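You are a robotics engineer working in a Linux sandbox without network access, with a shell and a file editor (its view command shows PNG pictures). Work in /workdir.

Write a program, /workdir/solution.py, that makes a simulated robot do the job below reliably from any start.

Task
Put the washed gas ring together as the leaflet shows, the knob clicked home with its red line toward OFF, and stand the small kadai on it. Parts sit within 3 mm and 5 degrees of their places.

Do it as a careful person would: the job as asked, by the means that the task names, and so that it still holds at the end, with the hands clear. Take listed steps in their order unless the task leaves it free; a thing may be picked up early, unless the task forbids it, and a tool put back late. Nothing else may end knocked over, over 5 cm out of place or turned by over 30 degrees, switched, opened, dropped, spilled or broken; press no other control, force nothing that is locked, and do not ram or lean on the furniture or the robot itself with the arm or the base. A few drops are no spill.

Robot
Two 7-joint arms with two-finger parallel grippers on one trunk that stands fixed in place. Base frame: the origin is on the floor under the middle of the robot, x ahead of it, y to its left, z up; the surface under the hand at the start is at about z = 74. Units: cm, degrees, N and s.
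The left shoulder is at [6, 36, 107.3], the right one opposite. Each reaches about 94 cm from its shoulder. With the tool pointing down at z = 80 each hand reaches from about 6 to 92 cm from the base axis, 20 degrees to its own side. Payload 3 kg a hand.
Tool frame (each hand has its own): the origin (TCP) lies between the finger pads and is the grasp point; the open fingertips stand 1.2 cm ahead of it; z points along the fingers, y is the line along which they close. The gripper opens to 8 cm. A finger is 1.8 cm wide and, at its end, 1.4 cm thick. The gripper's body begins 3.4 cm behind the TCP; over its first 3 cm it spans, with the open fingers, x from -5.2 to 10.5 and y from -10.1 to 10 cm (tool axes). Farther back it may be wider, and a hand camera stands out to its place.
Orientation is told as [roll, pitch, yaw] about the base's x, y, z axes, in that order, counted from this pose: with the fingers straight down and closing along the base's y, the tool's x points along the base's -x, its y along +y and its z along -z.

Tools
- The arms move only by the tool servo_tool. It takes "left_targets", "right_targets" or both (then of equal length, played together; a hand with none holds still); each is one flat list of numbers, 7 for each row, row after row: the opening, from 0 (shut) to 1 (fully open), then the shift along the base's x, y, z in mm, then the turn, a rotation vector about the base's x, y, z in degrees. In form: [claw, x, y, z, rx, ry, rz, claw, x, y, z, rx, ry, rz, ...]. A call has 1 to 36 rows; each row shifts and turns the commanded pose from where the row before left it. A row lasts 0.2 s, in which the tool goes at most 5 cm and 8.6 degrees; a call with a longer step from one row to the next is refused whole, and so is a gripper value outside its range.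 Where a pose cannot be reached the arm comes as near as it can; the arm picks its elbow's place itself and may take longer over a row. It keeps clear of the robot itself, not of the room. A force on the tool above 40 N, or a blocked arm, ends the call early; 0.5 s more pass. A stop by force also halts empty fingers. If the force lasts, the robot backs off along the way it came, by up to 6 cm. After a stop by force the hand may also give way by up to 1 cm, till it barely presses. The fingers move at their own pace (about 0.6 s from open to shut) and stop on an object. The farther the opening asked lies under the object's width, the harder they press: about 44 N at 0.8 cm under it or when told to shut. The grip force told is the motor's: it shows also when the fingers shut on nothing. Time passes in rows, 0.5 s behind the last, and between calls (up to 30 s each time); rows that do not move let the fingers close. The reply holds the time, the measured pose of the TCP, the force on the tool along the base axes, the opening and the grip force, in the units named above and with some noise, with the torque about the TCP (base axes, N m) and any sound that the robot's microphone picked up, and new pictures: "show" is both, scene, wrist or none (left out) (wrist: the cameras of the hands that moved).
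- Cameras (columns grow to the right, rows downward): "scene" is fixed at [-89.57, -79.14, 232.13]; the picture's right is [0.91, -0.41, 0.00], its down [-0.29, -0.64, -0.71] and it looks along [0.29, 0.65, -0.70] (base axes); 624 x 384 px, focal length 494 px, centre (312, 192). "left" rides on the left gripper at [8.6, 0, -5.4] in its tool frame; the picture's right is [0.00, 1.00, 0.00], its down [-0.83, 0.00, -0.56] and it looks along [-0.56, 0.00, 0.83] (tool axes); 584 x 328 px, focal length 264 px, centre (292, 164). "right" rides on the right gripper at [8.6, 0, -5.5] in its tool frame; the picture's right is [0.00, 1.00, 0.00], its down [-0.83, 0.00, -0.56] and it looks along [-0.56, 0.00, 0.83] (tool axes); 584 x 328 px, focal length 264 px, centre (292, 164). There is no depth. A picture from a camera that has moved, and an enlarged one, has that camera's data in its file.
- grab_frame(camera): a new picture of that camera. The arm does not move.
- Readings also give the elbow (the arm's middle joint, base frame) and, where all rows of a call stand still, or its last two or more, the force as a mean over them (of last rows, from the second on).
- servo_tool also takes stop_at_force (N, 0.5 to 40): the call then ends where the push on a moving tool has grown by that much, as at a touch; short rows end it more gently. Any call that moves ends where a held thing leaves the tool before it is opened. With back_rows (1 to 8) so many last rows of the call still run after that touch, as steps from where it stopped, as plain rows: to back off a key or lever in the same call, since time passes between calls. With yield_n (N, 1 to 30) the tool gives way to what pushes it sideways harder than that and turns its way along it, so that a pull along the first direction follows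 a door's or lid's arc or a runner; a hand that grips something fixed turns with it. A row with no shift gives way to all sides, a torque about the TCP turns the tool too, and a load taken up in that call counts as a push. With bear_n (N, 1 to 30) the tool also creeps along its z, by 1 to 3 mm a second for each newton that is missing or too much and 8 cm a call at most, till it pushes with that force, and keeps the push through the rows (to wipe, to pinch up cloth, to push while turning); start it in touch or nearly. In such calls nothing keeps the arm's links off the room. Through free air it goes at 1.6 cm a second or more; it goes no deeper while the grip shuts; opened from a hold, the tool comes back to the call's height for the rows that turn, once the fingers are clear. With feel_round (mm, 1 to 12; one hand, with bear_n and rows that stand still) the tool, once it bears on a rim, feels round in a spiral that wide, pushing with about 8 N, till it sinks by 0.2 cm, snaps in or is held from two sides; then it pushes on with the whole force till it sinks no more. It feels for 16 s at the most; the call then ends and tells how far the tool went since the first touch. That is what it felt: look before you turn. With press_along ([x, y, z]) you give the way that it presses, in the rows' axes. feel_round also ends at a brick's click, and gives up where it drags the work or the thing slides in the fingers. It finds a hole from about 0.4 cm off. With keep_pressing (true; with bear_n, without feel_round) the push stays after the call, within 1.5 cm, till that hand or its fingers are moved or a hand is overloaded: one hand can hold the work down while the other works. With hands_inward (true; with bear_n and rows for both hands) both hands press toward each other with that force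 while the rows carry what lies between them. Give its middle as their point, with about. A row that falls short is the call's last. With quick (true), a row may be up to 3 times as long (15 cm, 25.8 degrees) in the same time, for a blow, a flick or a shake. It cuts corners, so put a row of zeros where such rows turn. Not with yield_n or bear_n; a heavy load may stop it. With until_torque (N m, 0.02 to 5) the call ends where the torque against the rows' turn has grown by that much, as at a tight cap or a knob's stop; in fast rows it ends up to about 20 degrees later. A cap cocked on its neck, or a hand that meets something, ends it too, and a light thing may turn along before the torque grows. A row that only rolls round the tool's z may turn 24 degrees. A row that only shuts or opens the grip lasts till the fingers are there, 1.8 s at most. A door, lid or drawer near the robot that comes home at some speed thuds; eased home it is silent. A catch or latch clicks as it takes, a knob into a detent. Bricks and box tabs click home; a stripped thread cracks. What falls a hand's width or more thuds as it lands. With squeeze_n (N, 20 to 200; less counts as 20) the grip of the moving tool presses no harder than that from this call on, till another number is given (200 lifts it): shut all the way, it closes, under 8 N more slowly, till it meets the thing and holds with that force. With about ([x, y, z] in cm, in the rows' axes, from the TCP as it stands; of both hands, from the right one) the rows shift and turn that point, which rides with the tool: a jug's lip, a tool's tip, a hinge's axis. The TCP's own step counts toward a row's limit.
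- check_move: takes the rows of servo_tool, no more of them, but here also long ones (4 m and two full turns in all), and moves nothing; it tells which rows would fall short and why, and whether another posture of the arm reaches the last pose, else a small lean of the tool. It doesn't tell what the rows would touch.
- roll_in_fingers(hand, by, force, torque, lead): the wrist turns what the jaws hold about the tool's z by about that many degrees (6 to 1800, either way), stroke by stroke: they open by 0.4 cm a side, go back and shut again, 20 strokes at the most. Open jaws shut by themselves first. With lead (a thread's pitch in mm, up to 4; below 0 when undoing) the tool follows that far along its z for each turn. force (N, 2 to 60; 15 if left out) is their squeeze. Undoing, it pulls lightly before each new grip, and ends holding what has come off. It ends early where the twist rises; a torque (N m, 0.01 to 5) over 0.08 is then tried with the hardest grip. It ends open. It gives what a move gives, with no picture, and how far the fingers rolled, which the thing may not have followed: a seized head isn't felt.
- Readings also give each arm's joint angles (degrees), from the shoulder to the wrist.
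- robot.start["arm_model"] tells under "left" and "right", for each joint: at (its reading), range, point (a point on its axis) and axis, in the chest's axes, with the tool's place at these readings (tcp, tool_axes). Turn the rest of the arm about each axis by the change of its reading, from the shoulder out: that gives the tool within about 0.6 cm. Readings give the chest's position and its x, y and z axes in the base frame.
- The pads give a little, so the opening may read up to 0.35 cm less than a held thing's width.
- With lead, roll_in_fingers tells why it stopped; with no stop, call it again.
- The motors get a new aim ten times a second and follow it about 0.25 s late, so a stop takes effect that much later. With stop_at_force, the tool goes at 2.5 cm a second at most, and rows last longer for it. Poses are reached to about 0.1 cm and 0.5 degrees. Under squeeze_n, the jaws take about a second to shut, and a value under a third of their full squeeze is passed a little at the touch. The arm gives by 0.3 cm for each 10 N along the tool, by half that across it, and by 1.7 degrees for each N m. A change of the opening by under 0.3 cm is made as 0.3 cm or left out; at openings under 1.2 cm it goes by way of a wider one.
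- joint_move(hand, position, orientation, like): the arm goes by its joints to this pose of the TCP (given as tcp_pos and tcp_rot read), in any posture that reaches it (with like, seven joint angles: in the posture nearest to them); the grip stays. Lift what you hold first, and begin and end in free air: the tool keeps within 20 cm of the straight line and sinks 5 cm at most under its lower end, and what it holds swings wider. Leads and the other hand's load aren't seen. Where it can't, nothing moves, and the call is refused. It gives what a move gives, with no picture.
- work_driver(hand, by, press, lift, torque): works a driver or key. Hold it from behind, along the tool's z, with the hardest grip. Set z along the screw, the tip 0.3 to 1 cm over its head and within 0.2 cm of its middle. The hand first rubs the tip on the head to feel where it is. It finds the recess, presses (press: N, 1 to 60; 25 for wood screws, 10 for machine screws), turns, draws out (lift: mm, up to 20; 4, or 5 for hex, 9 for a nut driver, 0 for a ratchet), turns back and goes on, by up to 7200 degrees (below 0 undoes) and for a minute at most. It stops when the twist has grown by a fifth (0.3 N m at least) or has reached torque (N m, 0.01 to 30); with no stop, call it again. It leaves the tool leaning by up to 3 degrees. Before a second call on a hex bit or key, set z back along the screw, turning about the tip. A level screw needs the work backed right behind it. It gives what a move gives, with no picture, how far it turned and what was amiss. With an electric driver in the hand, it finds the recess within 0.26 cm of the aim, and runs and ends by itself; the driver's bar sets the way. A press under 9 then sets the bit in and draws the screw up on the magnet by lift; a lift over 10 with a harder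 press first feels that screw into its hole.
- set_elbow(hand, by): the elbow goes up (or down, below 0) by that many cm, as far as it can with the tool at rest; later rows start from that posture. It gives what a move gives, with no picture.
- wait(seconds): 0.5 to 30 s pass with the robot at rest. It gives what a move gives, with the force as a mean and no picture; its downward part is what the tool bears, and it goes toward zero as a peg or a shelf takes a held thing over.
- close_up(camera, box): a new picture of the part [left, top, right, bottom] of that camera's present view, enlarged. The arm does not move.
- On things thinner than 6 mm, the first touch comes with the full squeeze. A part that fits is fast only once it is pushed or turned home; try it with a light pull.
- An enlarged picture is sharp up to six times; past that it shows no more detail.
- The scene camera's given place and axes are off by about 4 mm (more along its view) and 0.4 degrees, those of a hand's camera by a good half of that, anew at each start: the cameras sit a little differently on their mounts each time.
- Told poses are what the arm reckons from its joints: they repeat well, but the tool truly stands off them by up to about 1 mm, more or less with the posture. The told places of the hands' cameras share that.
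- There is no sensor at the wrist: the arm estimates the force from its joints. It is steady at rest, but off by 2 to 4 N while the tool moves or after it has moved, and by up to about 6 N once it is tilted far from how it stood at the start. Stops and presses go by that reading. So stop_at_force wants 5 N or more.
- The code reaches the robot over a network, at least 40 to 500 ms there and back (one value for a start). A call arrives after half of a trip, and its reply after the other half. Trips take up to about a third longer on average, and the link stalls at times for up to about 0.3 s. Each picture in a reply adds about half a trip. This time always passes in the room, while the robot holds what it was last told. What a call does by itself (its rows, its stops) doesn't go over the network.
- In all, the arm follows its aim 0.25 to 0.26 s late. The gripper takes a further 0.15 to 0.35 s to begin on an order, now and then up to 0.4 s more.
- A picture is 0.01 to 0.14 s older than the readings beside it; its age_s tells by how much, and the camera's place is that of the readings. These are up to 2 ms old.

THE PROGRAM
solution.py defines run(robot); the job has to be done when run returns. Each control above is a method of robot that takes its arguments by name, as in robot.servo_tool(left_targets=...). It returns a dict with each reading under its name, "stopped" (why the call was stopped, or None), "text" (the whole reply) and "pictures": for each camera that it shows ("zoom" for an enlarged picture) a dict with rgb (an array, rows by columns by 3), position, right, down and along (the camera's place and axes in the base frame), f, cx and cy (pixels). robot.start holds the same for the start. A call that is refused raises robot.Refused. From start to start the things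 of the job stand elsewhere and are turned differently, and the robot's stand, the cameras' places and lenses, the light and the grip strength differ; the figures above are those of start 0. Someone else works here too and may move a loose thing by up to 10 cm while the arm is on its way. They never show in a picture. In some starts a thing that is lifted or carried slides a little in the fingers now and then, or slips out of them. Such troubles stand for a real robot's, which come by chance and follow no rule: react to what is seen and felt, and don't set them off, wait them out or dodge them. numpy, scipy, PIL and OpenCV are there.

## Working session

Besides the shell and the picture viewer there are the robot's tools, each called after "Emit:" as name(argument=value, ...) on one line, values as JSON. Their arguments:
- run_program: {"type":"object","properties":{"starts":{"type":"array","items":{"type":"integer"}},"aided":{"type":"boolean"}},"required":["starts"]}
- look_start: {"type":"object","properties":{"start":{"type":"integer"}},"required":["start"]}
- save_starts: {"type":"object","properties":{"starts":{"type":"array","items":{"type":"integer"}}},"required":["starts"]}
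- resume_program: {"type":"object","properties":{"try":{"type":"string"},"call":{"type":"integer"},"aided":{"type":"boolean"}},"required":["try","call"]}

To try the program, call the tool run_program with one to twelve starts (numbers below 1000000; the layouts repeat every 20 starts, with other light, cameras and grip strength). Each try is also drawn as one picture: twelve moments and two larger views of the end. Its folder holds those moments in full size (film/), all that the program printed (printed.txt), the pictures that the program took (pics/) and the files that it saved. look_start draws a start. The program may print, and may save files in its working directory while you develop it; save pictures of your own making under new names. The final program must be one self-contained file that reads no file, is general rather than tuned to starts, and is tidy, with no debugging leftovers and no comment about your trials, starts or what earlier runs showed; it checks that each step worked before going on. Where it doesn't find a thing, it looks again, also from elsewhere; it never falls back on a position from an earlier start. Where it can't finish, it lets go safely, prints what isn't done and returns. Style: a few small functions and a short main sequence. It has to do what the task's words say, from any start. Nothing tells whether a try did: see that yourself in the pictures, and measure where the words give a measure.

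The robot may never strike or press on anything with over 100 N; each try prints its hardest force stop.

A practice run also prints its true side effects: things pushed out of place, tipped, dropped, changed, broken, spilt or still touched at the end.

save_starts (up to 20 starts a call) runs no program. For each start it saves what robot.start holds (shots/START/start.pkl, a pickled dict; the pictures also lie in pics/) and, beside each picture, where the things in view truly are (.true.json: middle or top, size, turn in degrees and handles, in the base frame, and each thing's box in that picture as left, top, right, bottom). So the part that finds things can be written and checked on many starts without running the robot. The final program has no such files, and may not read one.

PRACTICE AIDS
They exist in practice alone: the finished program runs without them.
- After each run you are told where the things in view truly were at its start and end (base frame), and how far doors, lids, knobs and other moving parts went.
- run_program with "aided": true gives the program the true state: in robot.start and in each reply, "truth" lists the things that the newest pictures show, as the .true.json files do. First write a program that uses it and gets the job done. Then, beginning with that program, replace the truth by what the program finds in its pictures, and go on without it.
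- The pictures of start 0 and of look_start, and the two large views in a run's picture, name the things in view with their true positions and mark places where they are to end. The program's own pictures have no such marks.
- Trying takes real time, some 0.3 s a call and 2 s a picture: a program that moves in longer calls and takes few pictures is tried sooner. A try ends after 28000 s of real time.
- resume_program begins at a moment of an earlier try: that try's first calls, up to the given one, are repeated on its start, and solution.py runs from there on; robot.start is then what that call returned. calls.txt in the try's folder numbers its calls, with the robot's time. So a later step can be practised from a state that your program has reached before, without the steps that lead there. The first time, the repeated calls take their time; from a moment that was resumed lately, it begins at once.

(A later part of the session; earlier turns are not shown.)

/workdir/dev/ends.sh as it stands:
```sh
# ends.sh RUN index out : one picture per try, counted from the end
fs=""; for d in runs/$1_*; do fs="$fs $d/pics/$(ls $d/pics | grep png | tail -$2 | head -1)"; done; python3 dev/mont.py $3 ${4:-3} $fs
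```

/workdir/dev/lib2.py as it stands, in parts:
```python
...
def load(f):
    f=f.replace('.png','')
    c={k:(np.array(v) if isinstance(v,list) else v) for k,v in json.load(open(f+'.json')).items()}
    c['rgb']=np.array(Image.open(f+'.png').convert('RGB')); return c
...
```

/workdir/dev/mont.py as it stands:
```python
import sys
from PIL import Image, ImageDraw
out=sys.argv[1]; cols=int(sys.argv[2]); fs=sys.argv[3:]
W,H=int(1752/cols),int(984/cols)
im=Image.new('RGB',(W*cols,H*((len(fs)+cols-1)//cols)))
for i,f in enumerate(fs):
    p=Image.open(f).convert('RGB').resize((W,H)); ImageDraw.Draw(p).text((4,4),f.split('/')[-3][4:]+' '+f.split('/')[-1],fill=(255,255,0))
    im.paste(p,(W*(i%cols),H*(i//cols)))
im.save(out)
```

View /workdir/dev/m1.png

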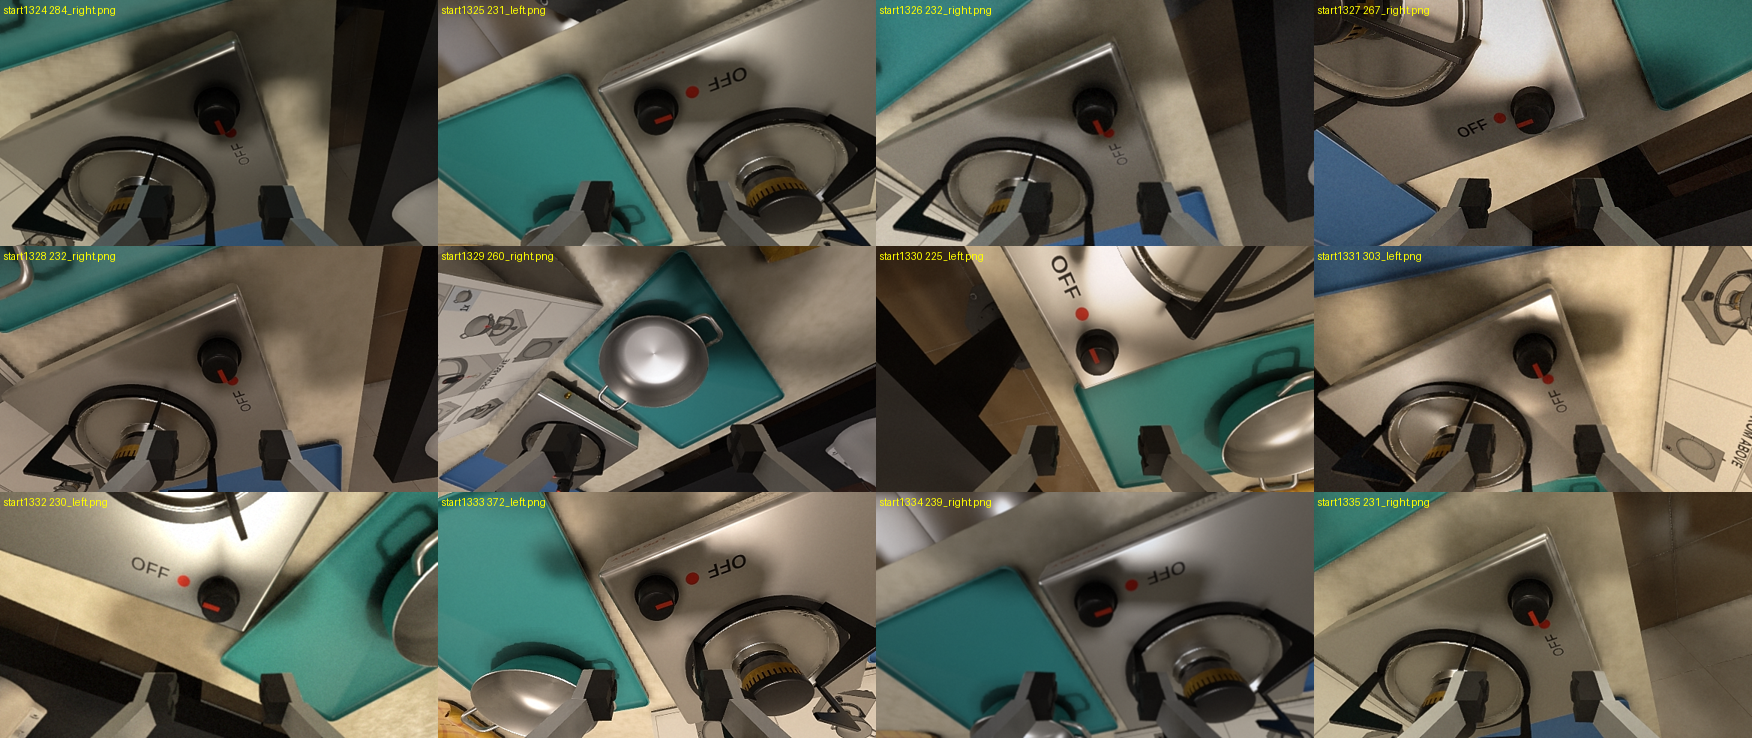

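View /workdir/dev/m2.png

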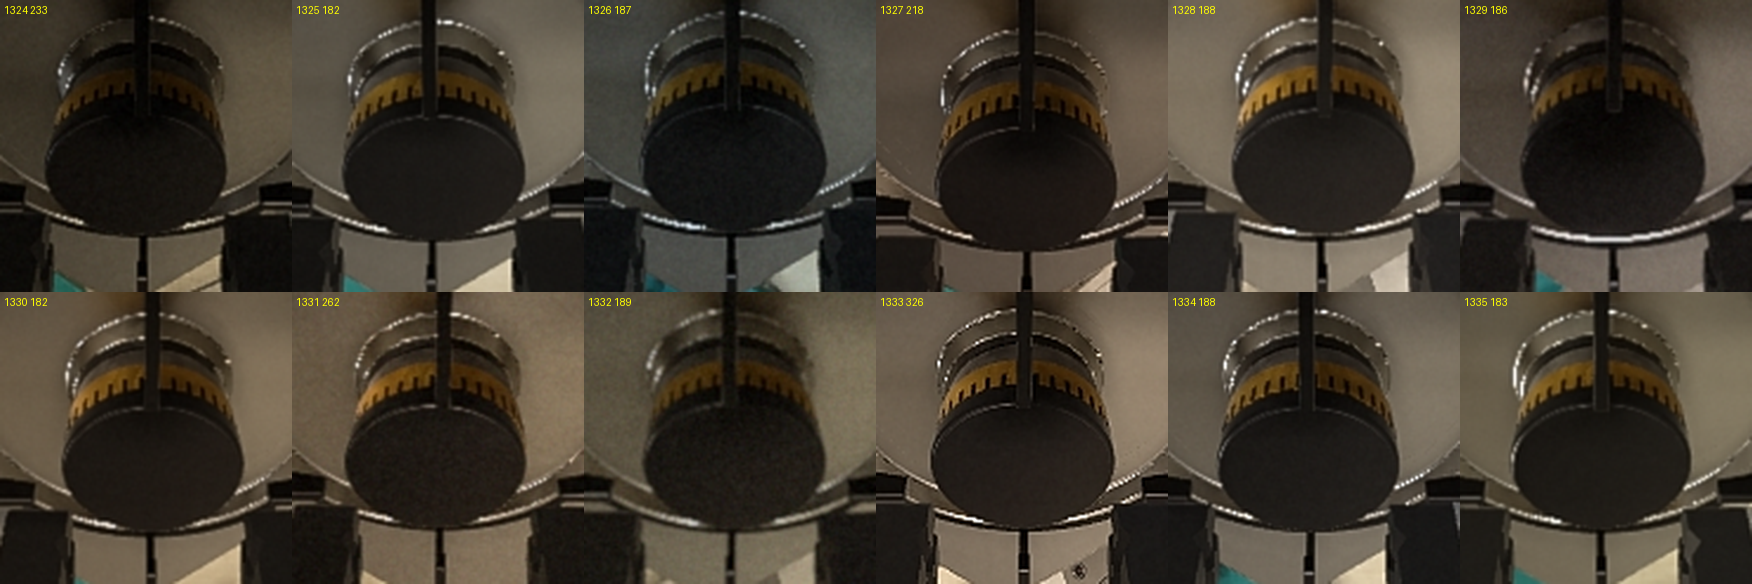

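Emit:
run_program(starts=[1336,1337,1338,1339,1340,1341,1342,1343,1344,1345,1346,1347])

```text
start 1336: the program ran to its end; ended at 349 s after 226 calls; force stops 0; side effects: none; picture: runs/060_start1336/film.png
truly, at the start (base frame, cm): single gas ring middle [48.2, 23.2, 78.2], turned -82.0 degrees; round drip tray middle [36.8, 62.7, 75.0], turned -91.0 degrees; grey burner base middle [41.1, 1.0, 75.5], turned -88.0 degrees; brass flame ring middle [33.8, 1.4, 75.0], turned 94.0 degrees; black burner top middle [41.6, -10.9, 75.1], turned -88.0 degrees; four prong pot rest middle [53.5, 53.7, 77.4], turned -91.0 degrees; small aluminium kadai middle [55.0, -7.2, 77.5], turned -88.0 degrees; yellow napkin middle [66.1, -35.9, 74.6], its own corners [[58.7, -35.8, 74.1], [48.4, -45.4, 74.2], [67.1, -29.7, 74.2], [85.5, -29.3, 74.9]], 54% lying open; teal drying tray middle [47.0, -7.5, 74.6], turned -88.0 degrees; gas ring leaflet middle [78.3, 21.0, 87.3], turned -88.0 degrees
truly, at the end (base frame, cm): single gas ring middle [48.2, 23.2, 78.2], turned -82.0 degrees; round drip tray middle [50.8, 23.6, 80.6], turned -80.0 degrees; four prong pot rest middle [51.0, 23.7, 83.0], turned -82.0 degrees; small aluminium kadai middle [51.0, 23.6, 89.1], turned -82.0 degrees; black gas ring knob middle [39.5, 14.5, 81.5], turned -82.0 degrees; blue drying tray middle [45.9, 57.4, 74.6], turned -91.0 degrees

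start 1337: the program ran to its end; ended at 472 s after 277 calls; force stops 0; side effects: none; picture: runs/060_start1337/film.png
truly, at the start (base frame, cm): single gas ring middle [47.0, 12.0, 78.2], turned -84.0 degrees; round drip tray middle [36.7, 46.8, 75.0], turned -86.0 degrees; grey burner base middle [41.2, -8.5, 75.5], turned -89.0 degrees; brass flame ring middle [33.5, -6.7, 75.0], turned 80.0 degrees; black burner top middle [34.2, -15.4, 75.1], turned 4.0 degrees; four prong pot rest middle [54.0, 39.1, 77.4], turned -86.0 degrees; small aluminium kadai middle [54.8, -17.0, 77.5], turned -89.0 degrees; black gas ring knob middle [44.1, -33.0, 75.2], turned -38.0 degrees; teal drying tray middle [46.8, -17.1, 74.6], turned -89.0 degrees; yellow napkin middle [66.1, -45.9, 74.6], its own corners [[58.7, -45.8, 74.1], [48.4, -55.4, 74.2], [67.1, -39.7, 74.2], [85.5, -39.3, 74.9]], 54% lying open; gas ring leaflet middle [78.3, 14.7, 87.3], turned -86.0 degrees; blue drying tray middle [46.2, 42.2, 74.6], turned -86.0 degrees
truly, at the end (base frame, cm): single gas ring middle [47.0, 11.9, 78.2], turned -84.0 degrees; round drip tray middle [49.8, 12.2, 80.6], turned -80.0 degrees; grey burner base middle [49.8, 12.2, 82.3], turned -85.0 degrees; brass flame ring middle [49.9, 12.2, 83.5], turned 87.0 degrees; black burner top middle [49.8, 12.2, 84.2], turned 12.0 degrees; four prong pot rest middle [49.8, 12.3, 83.0], turned -84.0 degrees; small aluminium kadai middle [49.8, 12.3, 89.1], turned -84.0 degrees; black gas ring knob middle [38.1, 3.4, 81.5], turned -85.0 degrees; blue drying tray middle [46.2, 42.2, 74.6], turned -86.0 degrees
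the part has slipped out of the fingers

start 1338: the program ran to its end; ended at 354 s after 228 calls; force stops 0; side effects: none; picture: runs/060_start1338/film.png
truly, at the start (base frame, cm): single gas ring middle [48.9, 27.0, 78.2], turned -90.0 degrees; round drip tray middle [37.5, 66.0, 75.0], turned -91.0 degrees; grey burner base middle [35.0, 8.9, 75.5], turned -31.0 degrees; brass flame ring middle [34.5, 0.8, 75.0], turned -90.0 degrees; black burner top middle [41.5, -5.2, 75.1], turned -90.0 degrees; four prong pot rest middle [54.1, 56.8, 77.4], turned -91.0 degrees; small aluminium kadai middle [55.0, -2.0, 77.5], turned -90.0 degrees; black gas ring knob middle [45.0, -19.4, 75.2], turned 137.0 degrees; teal drying tray middle [47.0, -2.0, 74.6], turned -90.0 degrees; gas ring leaflet middle [77.2, 27.9, 87.3], turned -88.0 degrees; yellow napkin middle [66.1, -31.0, 74.6], its own corners [[58.6, -30.8, 74.1], [48.4, -40.4, 74.2], [67.1, -24.8, 74.2], [85.5, -24.3, 74.9]], 54% lying open
truly, at the end (base frame, cm): single gas ring middle [48.9, 27.0, 78.2], turned -90.0 degrees; round drip tray middle [51.6, 27.1, 80.6], turned -91.0 degrees; grey burner base middle [51.7, 27.0, 82.3], turned -30.0 degrees; brass flame ring middle [51.7, 27.1, 83.5], turned -89.0 degrees; black burner top middle [51.6, 27.1, 84.2], turned -88.0 degrees; four prong pot rest middle [51.6, 27.0, 83.0], turned -90.0 degrees; small aluminium kadai middle [51.7, 27.1, 89.1], turned -90.0 degrees; black gas ring knob middle [39.1, 19.5, 81.5], turned -90.0 degrees; blue drying tray middle [46.6, 60.6, 74.6], turned -91.0 degrees

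start 1339: the program ran to its end; ended at 387 s after 231 calls; force stops 0; side effects: none; picture: runs/060_start1339/film.png
truly, at the start (base frame, cm): single gas ring middle [53.5, 23.4, 78.2], turned -86.0 degrees; round drip tray middle [42.2, 59.0, 75.0], turned -93.0 degrees; grey burner base middle [40.9, 3.1, 75.5], turned 80.0 degrees; brass flame ring middle [39.5, -4.2, 75.0], turned -90.0 degrees; black burner top middle [46.5, -10.2, 75.1], turned -90.0 degrees; four prong pot rest middle [58.5, 49.3, 77.4], turned -93.0 degrees; small aluminium kadai middle [59.6, -2.8, 77.5], turned -90.0 degrees; black gas ring knob middle [34.4, -24.1, 75.2], turned -32.0 degrees; yellow napkin middle [71.1, -35.9, 74.6], its own corners [[63.7, -35.8, 74.1], [53.4, -45.4, 74.2], [72.1, -29.7, 74.2], [90.5, -29.3, 74.9]], 54% lying open; teal drying tray middle [52.0, -7.0, 74.6], turned -90.0 degrees; gas ring leaflet middle [82.9, 26.0, 87.3], turned -86.0 degrees; blue drying tray middle [51.1, 53.3, 74.6], turned -93.0 degrees
truly, at the end (base frame, cm): single gas ring middle [53.5, 23.4, 78.2], turned -86.0 degrees; round drip tray middle [56.3, 23.5, 80.6], turned -87.0 degrees; four prong pot rest middle [56.2, 23.6, 83.0], turned -86.0 degrees; small aluminium kadai middle [56.3, 23.5, 89.1], turned -86.0 degrees; black gas ring knob middle [44.3, 15.2, 81.5], turned -86.0 degrees; blue drying tray middle [51.1, 53.3, 74.6], turned -93.0 degrees

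start 1340: the program ran to its end; ended at 336 s after 231 calls; force stops 0; side effects: none; picture: runs/060_start1340/film.png
truly, at the start (base frame, cm): single gas ring middle [50.4, 29.3, 78.2], turned -90.0 degrees; round drip tray middle [37.3, 65.9, 75.0], turned -90.0 degrees; grey burner base middle [41.3, 7.5, 75.5], turned -90.0 degrees; brass flame ring middle [34.3, 1.5, 75.0], turned -90.0 degrees; black burner top middle [41.4, -4.5, 75.1], turned -90.0 degrees; four prong pot rest middle [54.1, 57.2, 77.4], turned -90.0 degrees; small aluminium kadai middle [54.9, -1.3, 77.5], turned -90.0 degrees; black gas ring knob middle [30.5, -18.4, 75.2], turned -154.0 degrees; teal drying tray middle [46.9, -1.3, 74.6], turned -90.0 degrees; gas ring leaflet middle [77.7, 32.4, 87.3], turned -94.0 degrees; blue drying tray middle [46.5, 60.8, 74.6], turned -90.0 degrees
truly, at the end (base frame, cm): single gas ring middle [50.4, 29.3, 78.2], turned -90.0 degrees; round drip tray middle [53.2, 29.4, 80.6], turned -89.0 degrees; brass flame ring middle [53.2, 29.3, 83.5], turned -91.0 degrees; four prong pot rest middle [53.1, 29.3, 83.0], turned -90.0 degrees; small aluminium kadai middle [53.2, 29.3, 89.1], turned -90.0 degrees; black gas ring knob middle [40.6, 21.8, 81.5], turned -91.0 degrees; blue drying tray middle [46.5, 60.8, 74.6], turned -90.0 degrees

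start 1341: the program ran to its end; ended at 402 s after 262 calls; force stops 0; side effects: none; picture: runs/060_start1341/film.png
truly, at the start (base frame, cm): single gas ring middle [52.9, 17.3, 78.2], turned 92.0 degrees; round drip tray middle [35.8, 53.9, 75.0], turned -91.0 degrees; grey burner base middle [40.6, -2.6, 75.5], turned 111.0 degrees; brass flame ring middle [34.9, -10.8, 75.0], turned -88.0 degrees; black burner top middle [42.1, -16.5, 75.1], turned -88.0 degrees; four prong pot rest middle [52.5, 44.9, 77.4], turned -91.0 degrees; small aluminium kadai middle [55.9, -9.5, 77.5], turned -90.0 degrees; black gas ring knob middle [37.2, -25.1, 75.6], turned -12.0 degrees; yellow napkin middle [66.1, -40.9, 74.6], its own corners [[58.7, -40.8, 74.1], [48.4, -50.4, 74.2], [67.1, -34.7, 74.2], [85.5, -34.3, 74.9]], 54% lying open; teal drying tray middle [47.5, -13.1, 74.6], turned -88.0 degrees; gas ring leaflet middle [78.0, 18.0, 87.3], turned -90.0 degrees; blue drying tray middle [44.9, 48.6, 74.6], turned -91.0 degrees
truly, at the end (base frame, cm): single gas ring middle [52.9, 17.3, 78.2], turned 92.0 degrees; round drip tray middle [50.0, 17.2, 80.6], turned -82.0 degrees; brass flame ring middle [50.0, 17.3, 83.5], turned -85.0 degrees; four prong pot rest middle [50.0, 17.2, 83.0], turned -88.0 degrees; small aluminium kadai middle [50.1, 17.2, 89.1], turned -87.0 degrees; blue drying tray middle [44.9, 48.6, 74.6], turned -91.0 degrees
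the drip tray has been moved

start 1342: the program ran to its end; ended at 615 s after 356 calls; force stops 0; side effects: none; picture: runs/060_start1342/film.png
truly, at the start (base frame, cm): single gas ring middle [66.6, 18.1, 78.2], turned -80.0 degrees; round drip tray middle [54.3, 56.8, 75.0], turned -90.0 degrees; grey burner base middle [56.5, -3.2, 75.5], turned -90.0 degrees; brass flame ring middle [48.6, -10.6, 75.0], turned 6.0 degrees; black burner top middle [56.5, -15.2, 75.1], turned -90.0 degrees; four prong pot rest middle [71.1, 47.9, 77.4], turned -90.0 degrees; small aluminium kadai middle [70.0, -12.0, 77.5], turned -90.0 degrees; black gas ring knob middle [62.4, -28.8, 75.2], turned -171.0 degrees; teal drying tray middle [62.0, -12.0, 74.6], turned -90.0 degrees; gas ring leaflet middle [93.0, 18.0, 87.3], turned -90.0 degrees; yellow napkin middle [81.1, -40.9, 74.6], its own corners [[73.7, -40.8, 74.1], [63.4, -50.4, 74.2], [82.1, -34.7, 74.2], [100.5, -34.3, 74.9]], 54% lying open
truly, at the end (base frame, cm): single gas ring middle [66.6, 18.1, 78.2], turned -80.0 degrees; round drip tray middle [69.3, 18.7, 80.6], turned -83.0 degrees; four prong pot rest middle [69.3, 18.7, 83.0], turned -79.0 degrees; small aluminium kadai middle [69.3, 18.7, 89.1], turned -79.0 degrees; black gas ring knob middle [58.3, 8.9, 81.5], turned -80.0 degrees
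the drip tray has been moved
the kadai has been moved
the kadai has been moved
the kadai has been moved

start 1343: the program ran to its end; ended at 347 s after 233 calls; force stops 0; side effects: none; picture: runs/060_start1343/film.png
truly, at the start (base frame, cm): single gas ring middle [53.4, 12.6, 78.2], turned -100.0 degrees; round drip tray middle [41.9, 51.2, 75.0], turned -88.0 degrees; grey burner base middle [44.9, -7.7, 75.5], turned -17.0 degrees; brass flame ring middle [38.8, -16.2, 75.0], turned 180.0 degrees; black burner top middle [46.1, -21.6, 75.1], turned -94.0 degrees; four prong pot rest middle [60.2, 51.1, 77.4], turned -95.0 degrees; small aluminium kadai middle [59.8, -19.5, 77.5], turned -94.0 degrees; black gas ring knob middle [46.8, -28.3, 75.6], turned -90.0 degrees; gas ring leaflet middle [82.7, 13.0, 87.3], turned -90.0 degrees; teal drying tray middle [51.8, -18.9, 74.6], turned -94.0 degrees; blue drying tray middle [51.3, 46.2, 74.6], turned -88.0 degrees; yellow napkin middle [71.1, -45.9, 74.6], its own corners [[63.7, -45.8, 74.1], [53.4, -55.4, 74.2], [72.1, -39.7, 74.2], [90.5, -39.3, 74.9]], 54% lying open
truly, at the end (base frame, cm): single gas ring middle [53.4, 12.5, 78.2], turned -100.0 degrees; round drip tray middle [56.1, 12.0, 80.6], turned -96.0 degrees; grey burner base middle [56.1, 12.1, 82.3], turned 2.0 degrees; brass flame ring middle [56.1, 12.2, 83.5], turned 167.0 degrees; black burner top middle [56.1, 12.1, 84.2], turned -101.0 degrees; four prong pot rest middle [56.1, 12.2, 83.0], turned -100.0 degrees; small aluminium kadai middle [56.1, 12.1, 89.1], turned -101.0 degrees; black gas ring knob middle [42.4, 6.8, 81.5], turned -98.0 degrees; blue drying tray middle [51.3, 46.2, 74.6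], turned -88.0 degrees

start 1344: the program ran to its end; ended at 421 s after 241 calls; force stops 0; side effects: none; picture: runs/060_start1344/film.png
truly, at the start (base frame, cm): single gas ring middle [46.1, 12.5, 78.2], turned -82.0 degrees; round drip tray middle [38.7, 48.8, 75.0], turned -92.0 degrees; grey burner base middle [42.1, -12.9, 75.5], turned 88.0 degrees; brass flame ring middle [34.4, -8.6, 75.0], turned -83.0 degrees; black burner top middle [41.5, -20.2, 75.1], turned -90.0 degrees; four prong pot rest middle [55.1, 39.3, 77.4], turned -92.0 degrees; small aluminium kadai middle [55.0, -17.0, 77.5], turned -90.0 degrees; black gas ring knob middle [33.1, -34.5, 75.2], turned 98.0 degrees; gas ring leaflet middle [78.3, 11.8, 87.3], turned -89.0 degrees; teal drying tray middle [47.0, -17.0, 74.6], turned -90.0 degrees; yellow napkin middle [66.1, -45.9, 74.6], its own corners [[58.7, -45.8, 74.1], [48.4, -55.4, 74.2], [67.1, -39.7, 74.2], [85.5, -39.3, 74.9]], 54% lying open; blue drying tray middle [47.6, 43.2, 74.6], turned -92.0 degrees
truly, at the end (base frame, cm): single gas ring middle [46.1, 12.5, 78.2], turned -82.0 degrees; round drip tray middle [48.9, 12.9, 80.6], turned -83.0 degrees; grey burner base middle [48.9, 13.0, 82.3], turned 95.0 degrees; brass flame ring middle [48.9, 13.1, 83.5], turned -76.0 degrees; black burner top middle [48.9, 13.1, 84.2], turned -81.0 degrees; four prong pot rest middle [48.9, 12.9, 83.0], turned -82.0 degrees; small aluminium kadai middle [48.8, 12.9, 89.1], turned -83.0 degrees; black gas ring knob middle [37.4, 3.8, 81.5], turned -82.0 degrees; blue drying tray middle [47.6, 43.2, 74.6], turned -92.0 degrees

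start 1345: the program ran to its end; ended at 377 s after 267 calls; force stops 0; side effects: none; picture: runs/060_start1345/film.png
truly, at the start (base frame, cm): single gas ring middle [42.9, 28.3, 78.2], turned -88.0 degrees; round drip tray middle [38.8, 68.0, 75.0], turned -91.0 degrees; grey burner base middle [41.9, 4.0, 75.5], turned 89.0 degrees; brass flame ring middle [33.8, 7.3, 75.0], turned 9.0 degrees; black burner top middle [40.8, -4.5, 75.1], turned -91.0 degrees; four prong pot rest middle [55.5, 59.0, 77.4], turned -91.0 degrees; small aluminium kadai middle [54.4, -1.6, 77.5], turned -91.0 degrees; black gas ring knob middle [39.8, -13.0, 75.6], turned -154.0 degrees; teal drying tray middle [46.4, -1.4, 74.6], turned -91.0 degrees; gas ring leaflet middle [78.0, 28.0, 87.3], turned -90.0 degrees; blue drying tray middle [48.0, 62.7, 74.6], turned -91.0 degrees; yellow napkin middle [66.1, -30.9, 74.6], its own corners [[58.7, -30.8, 74.1], [48.4, -40.4, 74.2], [67.1, -24.7, 74.2], [85.5, -24.3, 74.9]], 54% lying open
truly, at the end (base frame, cm): single gas ring middle [42.9, 28.3, 78.2], turned -88.0 degrees; round drip tray middle [45.6, 28.5, 80.6], turned -88.0 degrees; four prong pot rest middle [45.7, 28.4, 83.0], turned -88.0 degrees; small aluminium kadai middle [45.7, 28.4, 89.1], turned -88.0 degrees; black gas ring knob middle [33.3, 20.4, 81.5], turned -88.0 degrees; blue drying tray middle [47.9, 62.7, 74.6], turned -91.0 degrees
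the part has slipped out of the fingers

start 1346: the program ran to its end; ended at 306 s after 233 calls; force stops 0; side effects: none; picture: runs/060_start1346/film.png
truly, at the start (base frame, cm): single gas ring middle [44.9, 12.6, 78.2], turned -96.0 degrees; round drip tray middle [38.1, 48.4, 75.0], turned -93.0 degrees; grey burner base middle [41.5, -8.2, 75.5], turned -90.0 degrees; brass flame ring middle [34.5, -14.2, 75.0], turned -90.0 degrees; black burner top middle [41.5, -20.2, 75.1], turned -90.0 degrees; four prong pot rest middle [54.4, 38.8, 77.4], turned -93.0 degrees; small aluminium kadai middle [55.0, -17.0, 77.5], turned -90.0 degrees; black gas ring knob middle [37.3, -33.1, 75.2], turned -66.0 degrees; gas ring leaflet middle [78.0, 14.5, 87.3], turned -91.0 degrees; yellow napkin middle [66.1, -45.9, 74.6], its own corners [[58.7, -45.8, 74.1], [48.4, -55.4, 74.2], [67.1, -39.7, 74.2], [85.5, -39.3, 74.9]], 54% lying open; teal drying tray middle [47.0, -17.0, 74.6], turned -90.0 degrees; blue drying tray middle [47.0, 42.8, 74.6], turned -93.0 degrees
truly, at the end (base frame, cm): single gas ring middle [44.9, 12.6, 78.2], turned -96.0 degrees; round drip tray middle [47.6, 12.3, 80.6], turned -100.0 degrees; grey burner base middle [47.6, 12.3, 82.3], turned -96.0 degrees; brass flame ring middle [47.7, 12.3, 83.5], turned -98.0 degrees; black burner top middle [47.7, 12.3, 84.2], turned -97.0 degrees; four prong pot rest middle [47.7, 12.3, 83.0], turned -97.0 degrees; small aluminium kadai middle [47.7, 12.4, 89.1], turned -97.0 degrees; black gas ring knob middle [34.3, 6.3, 81.5], turned -97.0 degrees; blue drying tray middle [47.0, 42.8, 74.6], turned -93.0 degrees

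start 1347: the program ran to its end; ended at 372 s after 240 calls; force stops 0; side effects: none; picture: runs/060_start1347/film.png
truly, at the start (base frame, cm): single gas ring middle [66.5, 8.0, 78.2], turned -101.0 degrees; round drip tray middle [54.3, 47.4, 75.0], turned -90.0 degrees; grey burner base middle [56.5, -13.2, 75.5], turned -90.0 degrees; brass flame ring middle [49.5, -19.2, 75.0], turned -90.0 degrees; black burner top middle [56.5, -25.2, 75.1], turned -90.0 degrees; four prong pot rest middle [71.0, 38.6, 77.4], turned -90.0 degrees; small aluminium kadai middle [70.0, -22.0, 77.5], turned -90.0 degrees; black gas ring knob middle [60.4, -38.8, 75.2], turned 173.0 degrees; gas ring leaflet middle [93.0, 8.0, 87.3], turned -90.0 degrees; teal drying tray middle [62.0, -22.0, 74.6], turned -90.0 degrees
truly, at the end (base frame, cm): single gas ring middle [66.5, 8.0, 78.2], turned -101.0 degrees; round drip tray middle [69.1, 7.5, 80.6], turned -99.0 degrees; grey burner base middle [69.2, 7.5, 82.3], turned -102.0 degrees; brass flame ring middle [69.2, 7.5, 83.5], turned -106.0 degrees; black burner top middle [69.1, 7.5, 84.2], turned -104.0 degrees; four prong pot rest middle [69.2, 7.5, 83.0], turned -101.0 degrees; small aluminium kadai middle [69.2, 7.6, 89.1], turned -101.0 degrees; black gas ring knob middle [55.4, 2.5, 81.5], turned -101.0 degrees
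```

```bash
cd /workdir; ls runs/059_start1331/pics | grep png | tail -20 | tr '\n' ' '; echo; grep -n -i 'heard\|click' runs/059_start1331/calls.txt | head; head -c 600 runs/059_start1331/calls.txt
cat > dev/redline.py <<'E'
import sys,json,numpy as np,cv2
from PIL import Image
f=sys.argv[1]; k=json.load(open(f[:-3]+'json')); rgb=np.array(Image.open(f).convert('RGB')).astype(float)
r=np.log(rgb+12)@[1,-1.5,0.5]
n,lab,st,c=cv2.connectedComponentsWithStats(np.uint8(r>0.5))
for i in range(1,n):
    if st[i,4]<30: continue
    v,u=np.nonzero(lab==i)
    d=np.array(k['along'])+np.outer((u+.5-k['cx'])/k['f'],k['right'])+np.outer((v+.5-k['cy'])/k['f'],k['down'])
    P=np.array(k['position']); p=P+d*((82.74-P[2])/d[:,2])[:,None]
    w,e=np.linalg.eigh(np.cov(p[:,:2].T))
    print(i,st[i,4],p.mean(0).round(2),np.sqrt(w).round(2),round(np.degrees(np.arctan2(e[1,1],e[0,1]))%180,1))
E
```

```text
285_zoom.png 287_left.png 288_zoom.png 303_left.png 304_zoom.png 308_left.png 309_zoom.png 311_left.png 312_zoom.png 316_left.png 317_zoom.png 322_left.png 323_zoom.png 324_zoom.png 326_left.png 327_zoom.png 333_left.png 334_zoom.png 336_left.png 337_zoom.png 
1 1.5 s servo_tool
2 4.8 s servo_tool
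3 7.8 s servo_tool
4 12.1 s servo_tool
5 12.1 s grab_frame
6 12.4 s grab_frame
7 21.7 s servo_tool
8 21.8 s check_move
9 25.0 s servo_tool
10 26.2 s servo_tool
11 26.2 s grab_frame
12 26.6 s close_up
13 29.3 s servo_tool
14 29.4 s grab_frame
15 29.7 s close_up
16 33.2 s servo_tool
17 35.1 s servo_tool
18 37.1 s servo_tool
19 37.2 s grab_frame
20 37.5 s close_up
21 38.8 s servo_tool
22 40.2 s servo_tool
23 43.6 s servo_tool
24 43.7 s grab_frame
25 44.0 s close_up
26 44.4 s close_up
27 45.9 s servo_tool
28 46.0 s grab_frame
29 46.3 s close_up
30 48.2 s servo
```

```bash
cd /workdir; sh dev/ends.sh 060 17 dev/m1.png 4; python3 dev/stack.py 060; python3 dev/redline.py runs/059_start1331/pics/303_left.png;  python3 dev/redline.py runs/059_start1331/pics/304_zoom.png; ls runs/060_start1342/pics | grep png | tail -62 | tr '\n' ' '; echo; ls runs/060_start1341/pics | grep png | tail -18 | tr '\n' ' '; ls runs/060_start1342
```

```text
1 348 [54.28 21.36 82.74] [0.21 0.66] 119.4
2 3301 [54.33 21.26 82.74] [0.21 0.65] 120.0
234_zoom.png 238_right.png 239_zoom.png 244_right.png 245_zoom.png 246_zoom.png 247_zoom.png 249_right.png 250_zoom.png 267_right.png 268_zoom.png 274_left.png 275_zoom.png 277_left.png 278_zoom.png 287_left.png 288_right.png 293_right.png 294_zoom.png 296_right.png 297_zoom.png 299_right.png 300_zoom.png 306_left.png 307_zoom.png 309_left.png 310_zoom.png 319_left.png 320_right.png 325_right.png 326_zoom.png 328_right.png 329_zoom.png 331_right.png 332_zoom.png 338_left.png 339_zoom.png 341_left.png 342_zoom.png 351_left.png 352_right.png 356_right.png 357_zoom.png 360_right.png 361_zoom.png 363_right.png 364_zoom.png 369_left.png 370_zoom.png 373_left.png 374_zoom.png 378_left.png 379_zoom.png 383_left.png 384_zoom.png 385_zoom.png 387_left.png 388_zoom.png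 394_left.png 395_zoom.png 397_left.png 398_zoom.png 
247_zoom.png 264_left.png 265_zoom.png 268_left.png 269_zoom.png 272_left.png 273_zoom.png 277_left.png 278_zoom.png 282_left.png 283_zoom.png 284_zoom.png 286_left.png 287_zoom.png 294_left.png 295_zoom.png 297_left.png 298_zoom.png calls.txt
film
film.png
pics
printed.txt
solution.py
```

View /workdir/dev/m1.png

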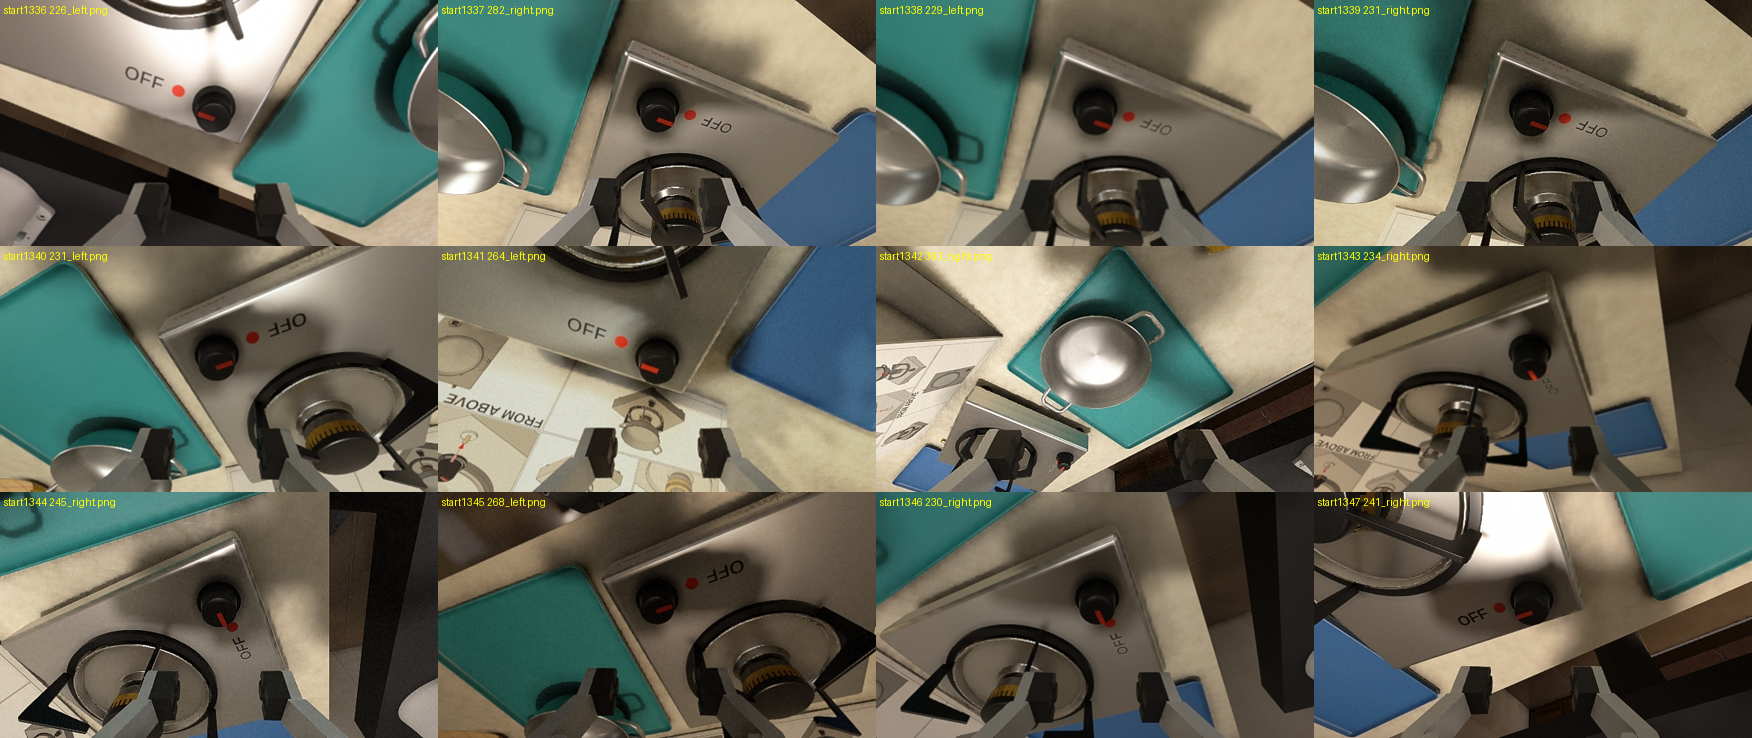

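View /workdir/dev/m2.png

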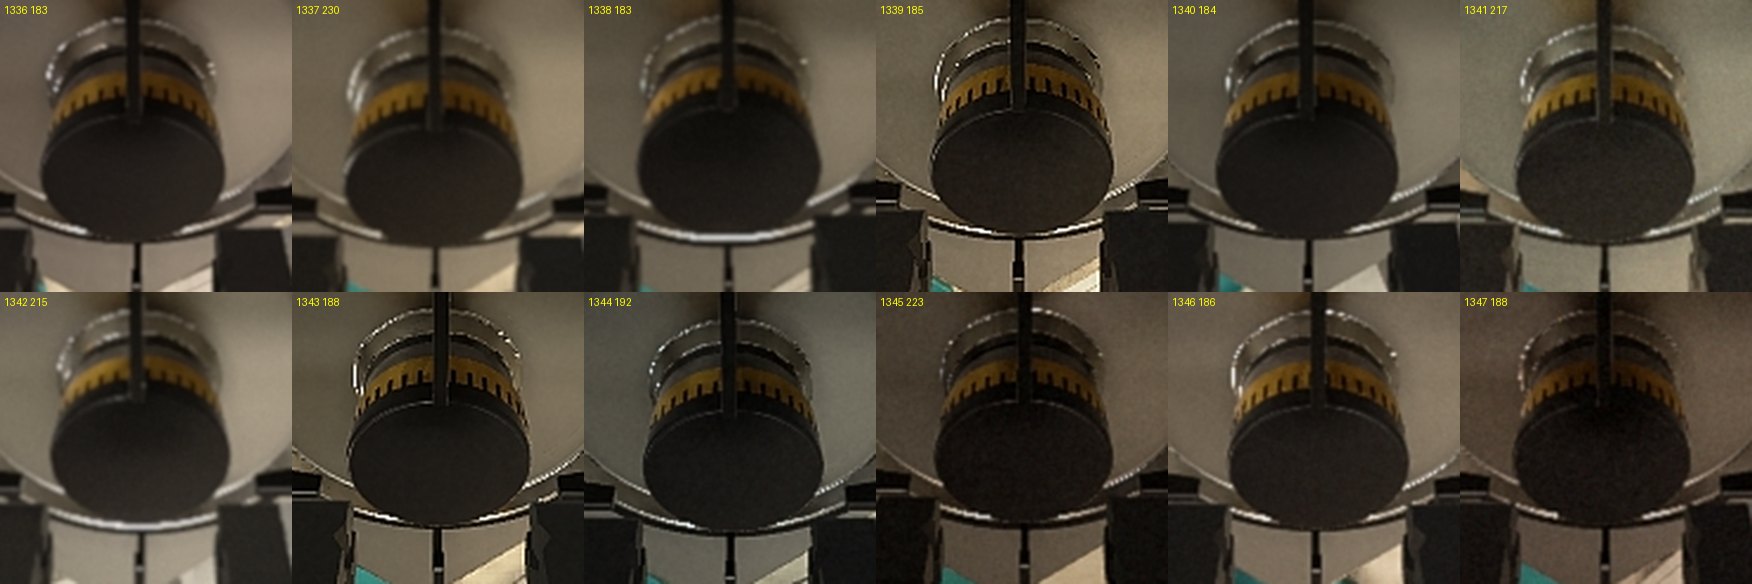

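```bash
cd /workdir; p=runs/060_start1342/pics; python3 dev/mont.py dev/m1.png 4 $p/274_left.png $p/275_zoom.png $p/277_left.png $p/278_zoom.png $p/306_left.png $p/307_zoom.png $p/309_left.png $p/310_zoom.png $p/338_left.png $p/339_zoom.png $p/341_left.png $p/342_zoom.png $p/369_left.png $p/370_zoom.png $p/373_left.png $p/374_zoom.png; python3 dev/mont.py dev/m2.png 2 runs/059_start1331/pics/304_zoom.png runs/060_start1341/pics/265_zoom.png; ls dev
```

```text
acc.py
ba.py
bad.pkl
base.py
build.sh
build_edge.sh
c1.py
cal.pkl
cal.py
chk.py
d1.py
d2.py
d3.py
d4.py
d5.py
d6.py
dd.py
dd2.py
dec.py
dec2.py
dl.py
drops.py
e1.py
e2.py
e3.py
e4.py
e5.py
e6.py
e7.py
e8.py
ed.py
edge.py
ends.sh
exe.py
exk.py
exs.png
exs.py
fing.pkl
fing.py
fing2.py
fing3.pkl
fing3.py
fp.py
geo.py
geo2.py
gr.py
gr1.py
gr2.py
gr3.py
h1.py
h2.py
hooks.py
inject.py
k1.py
k2.py
k3.py
kb.py
kd.py
kd1.py
knob_only.py
ky.pkl
ky.py
ky2.py
ky3.pkl
lib.py
lib2.py
m1.png
m1.py
m2.png
m3.png
mont.py
n1.py
ov.py
own.py
pick.py
plate.py
r26.pkl
r5608.pkl
reach.py
redline.py
res26.py
res5608.py
s2.py
s3.py
s4.py
s41.py
s5.py
seq.py
spots.pkl
spots2.pkl
stack.py
sum.sh
surveys.pkl
sv.py
t1.py
t2.py
tools.py
u1.py
u2.py
v1.py
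```

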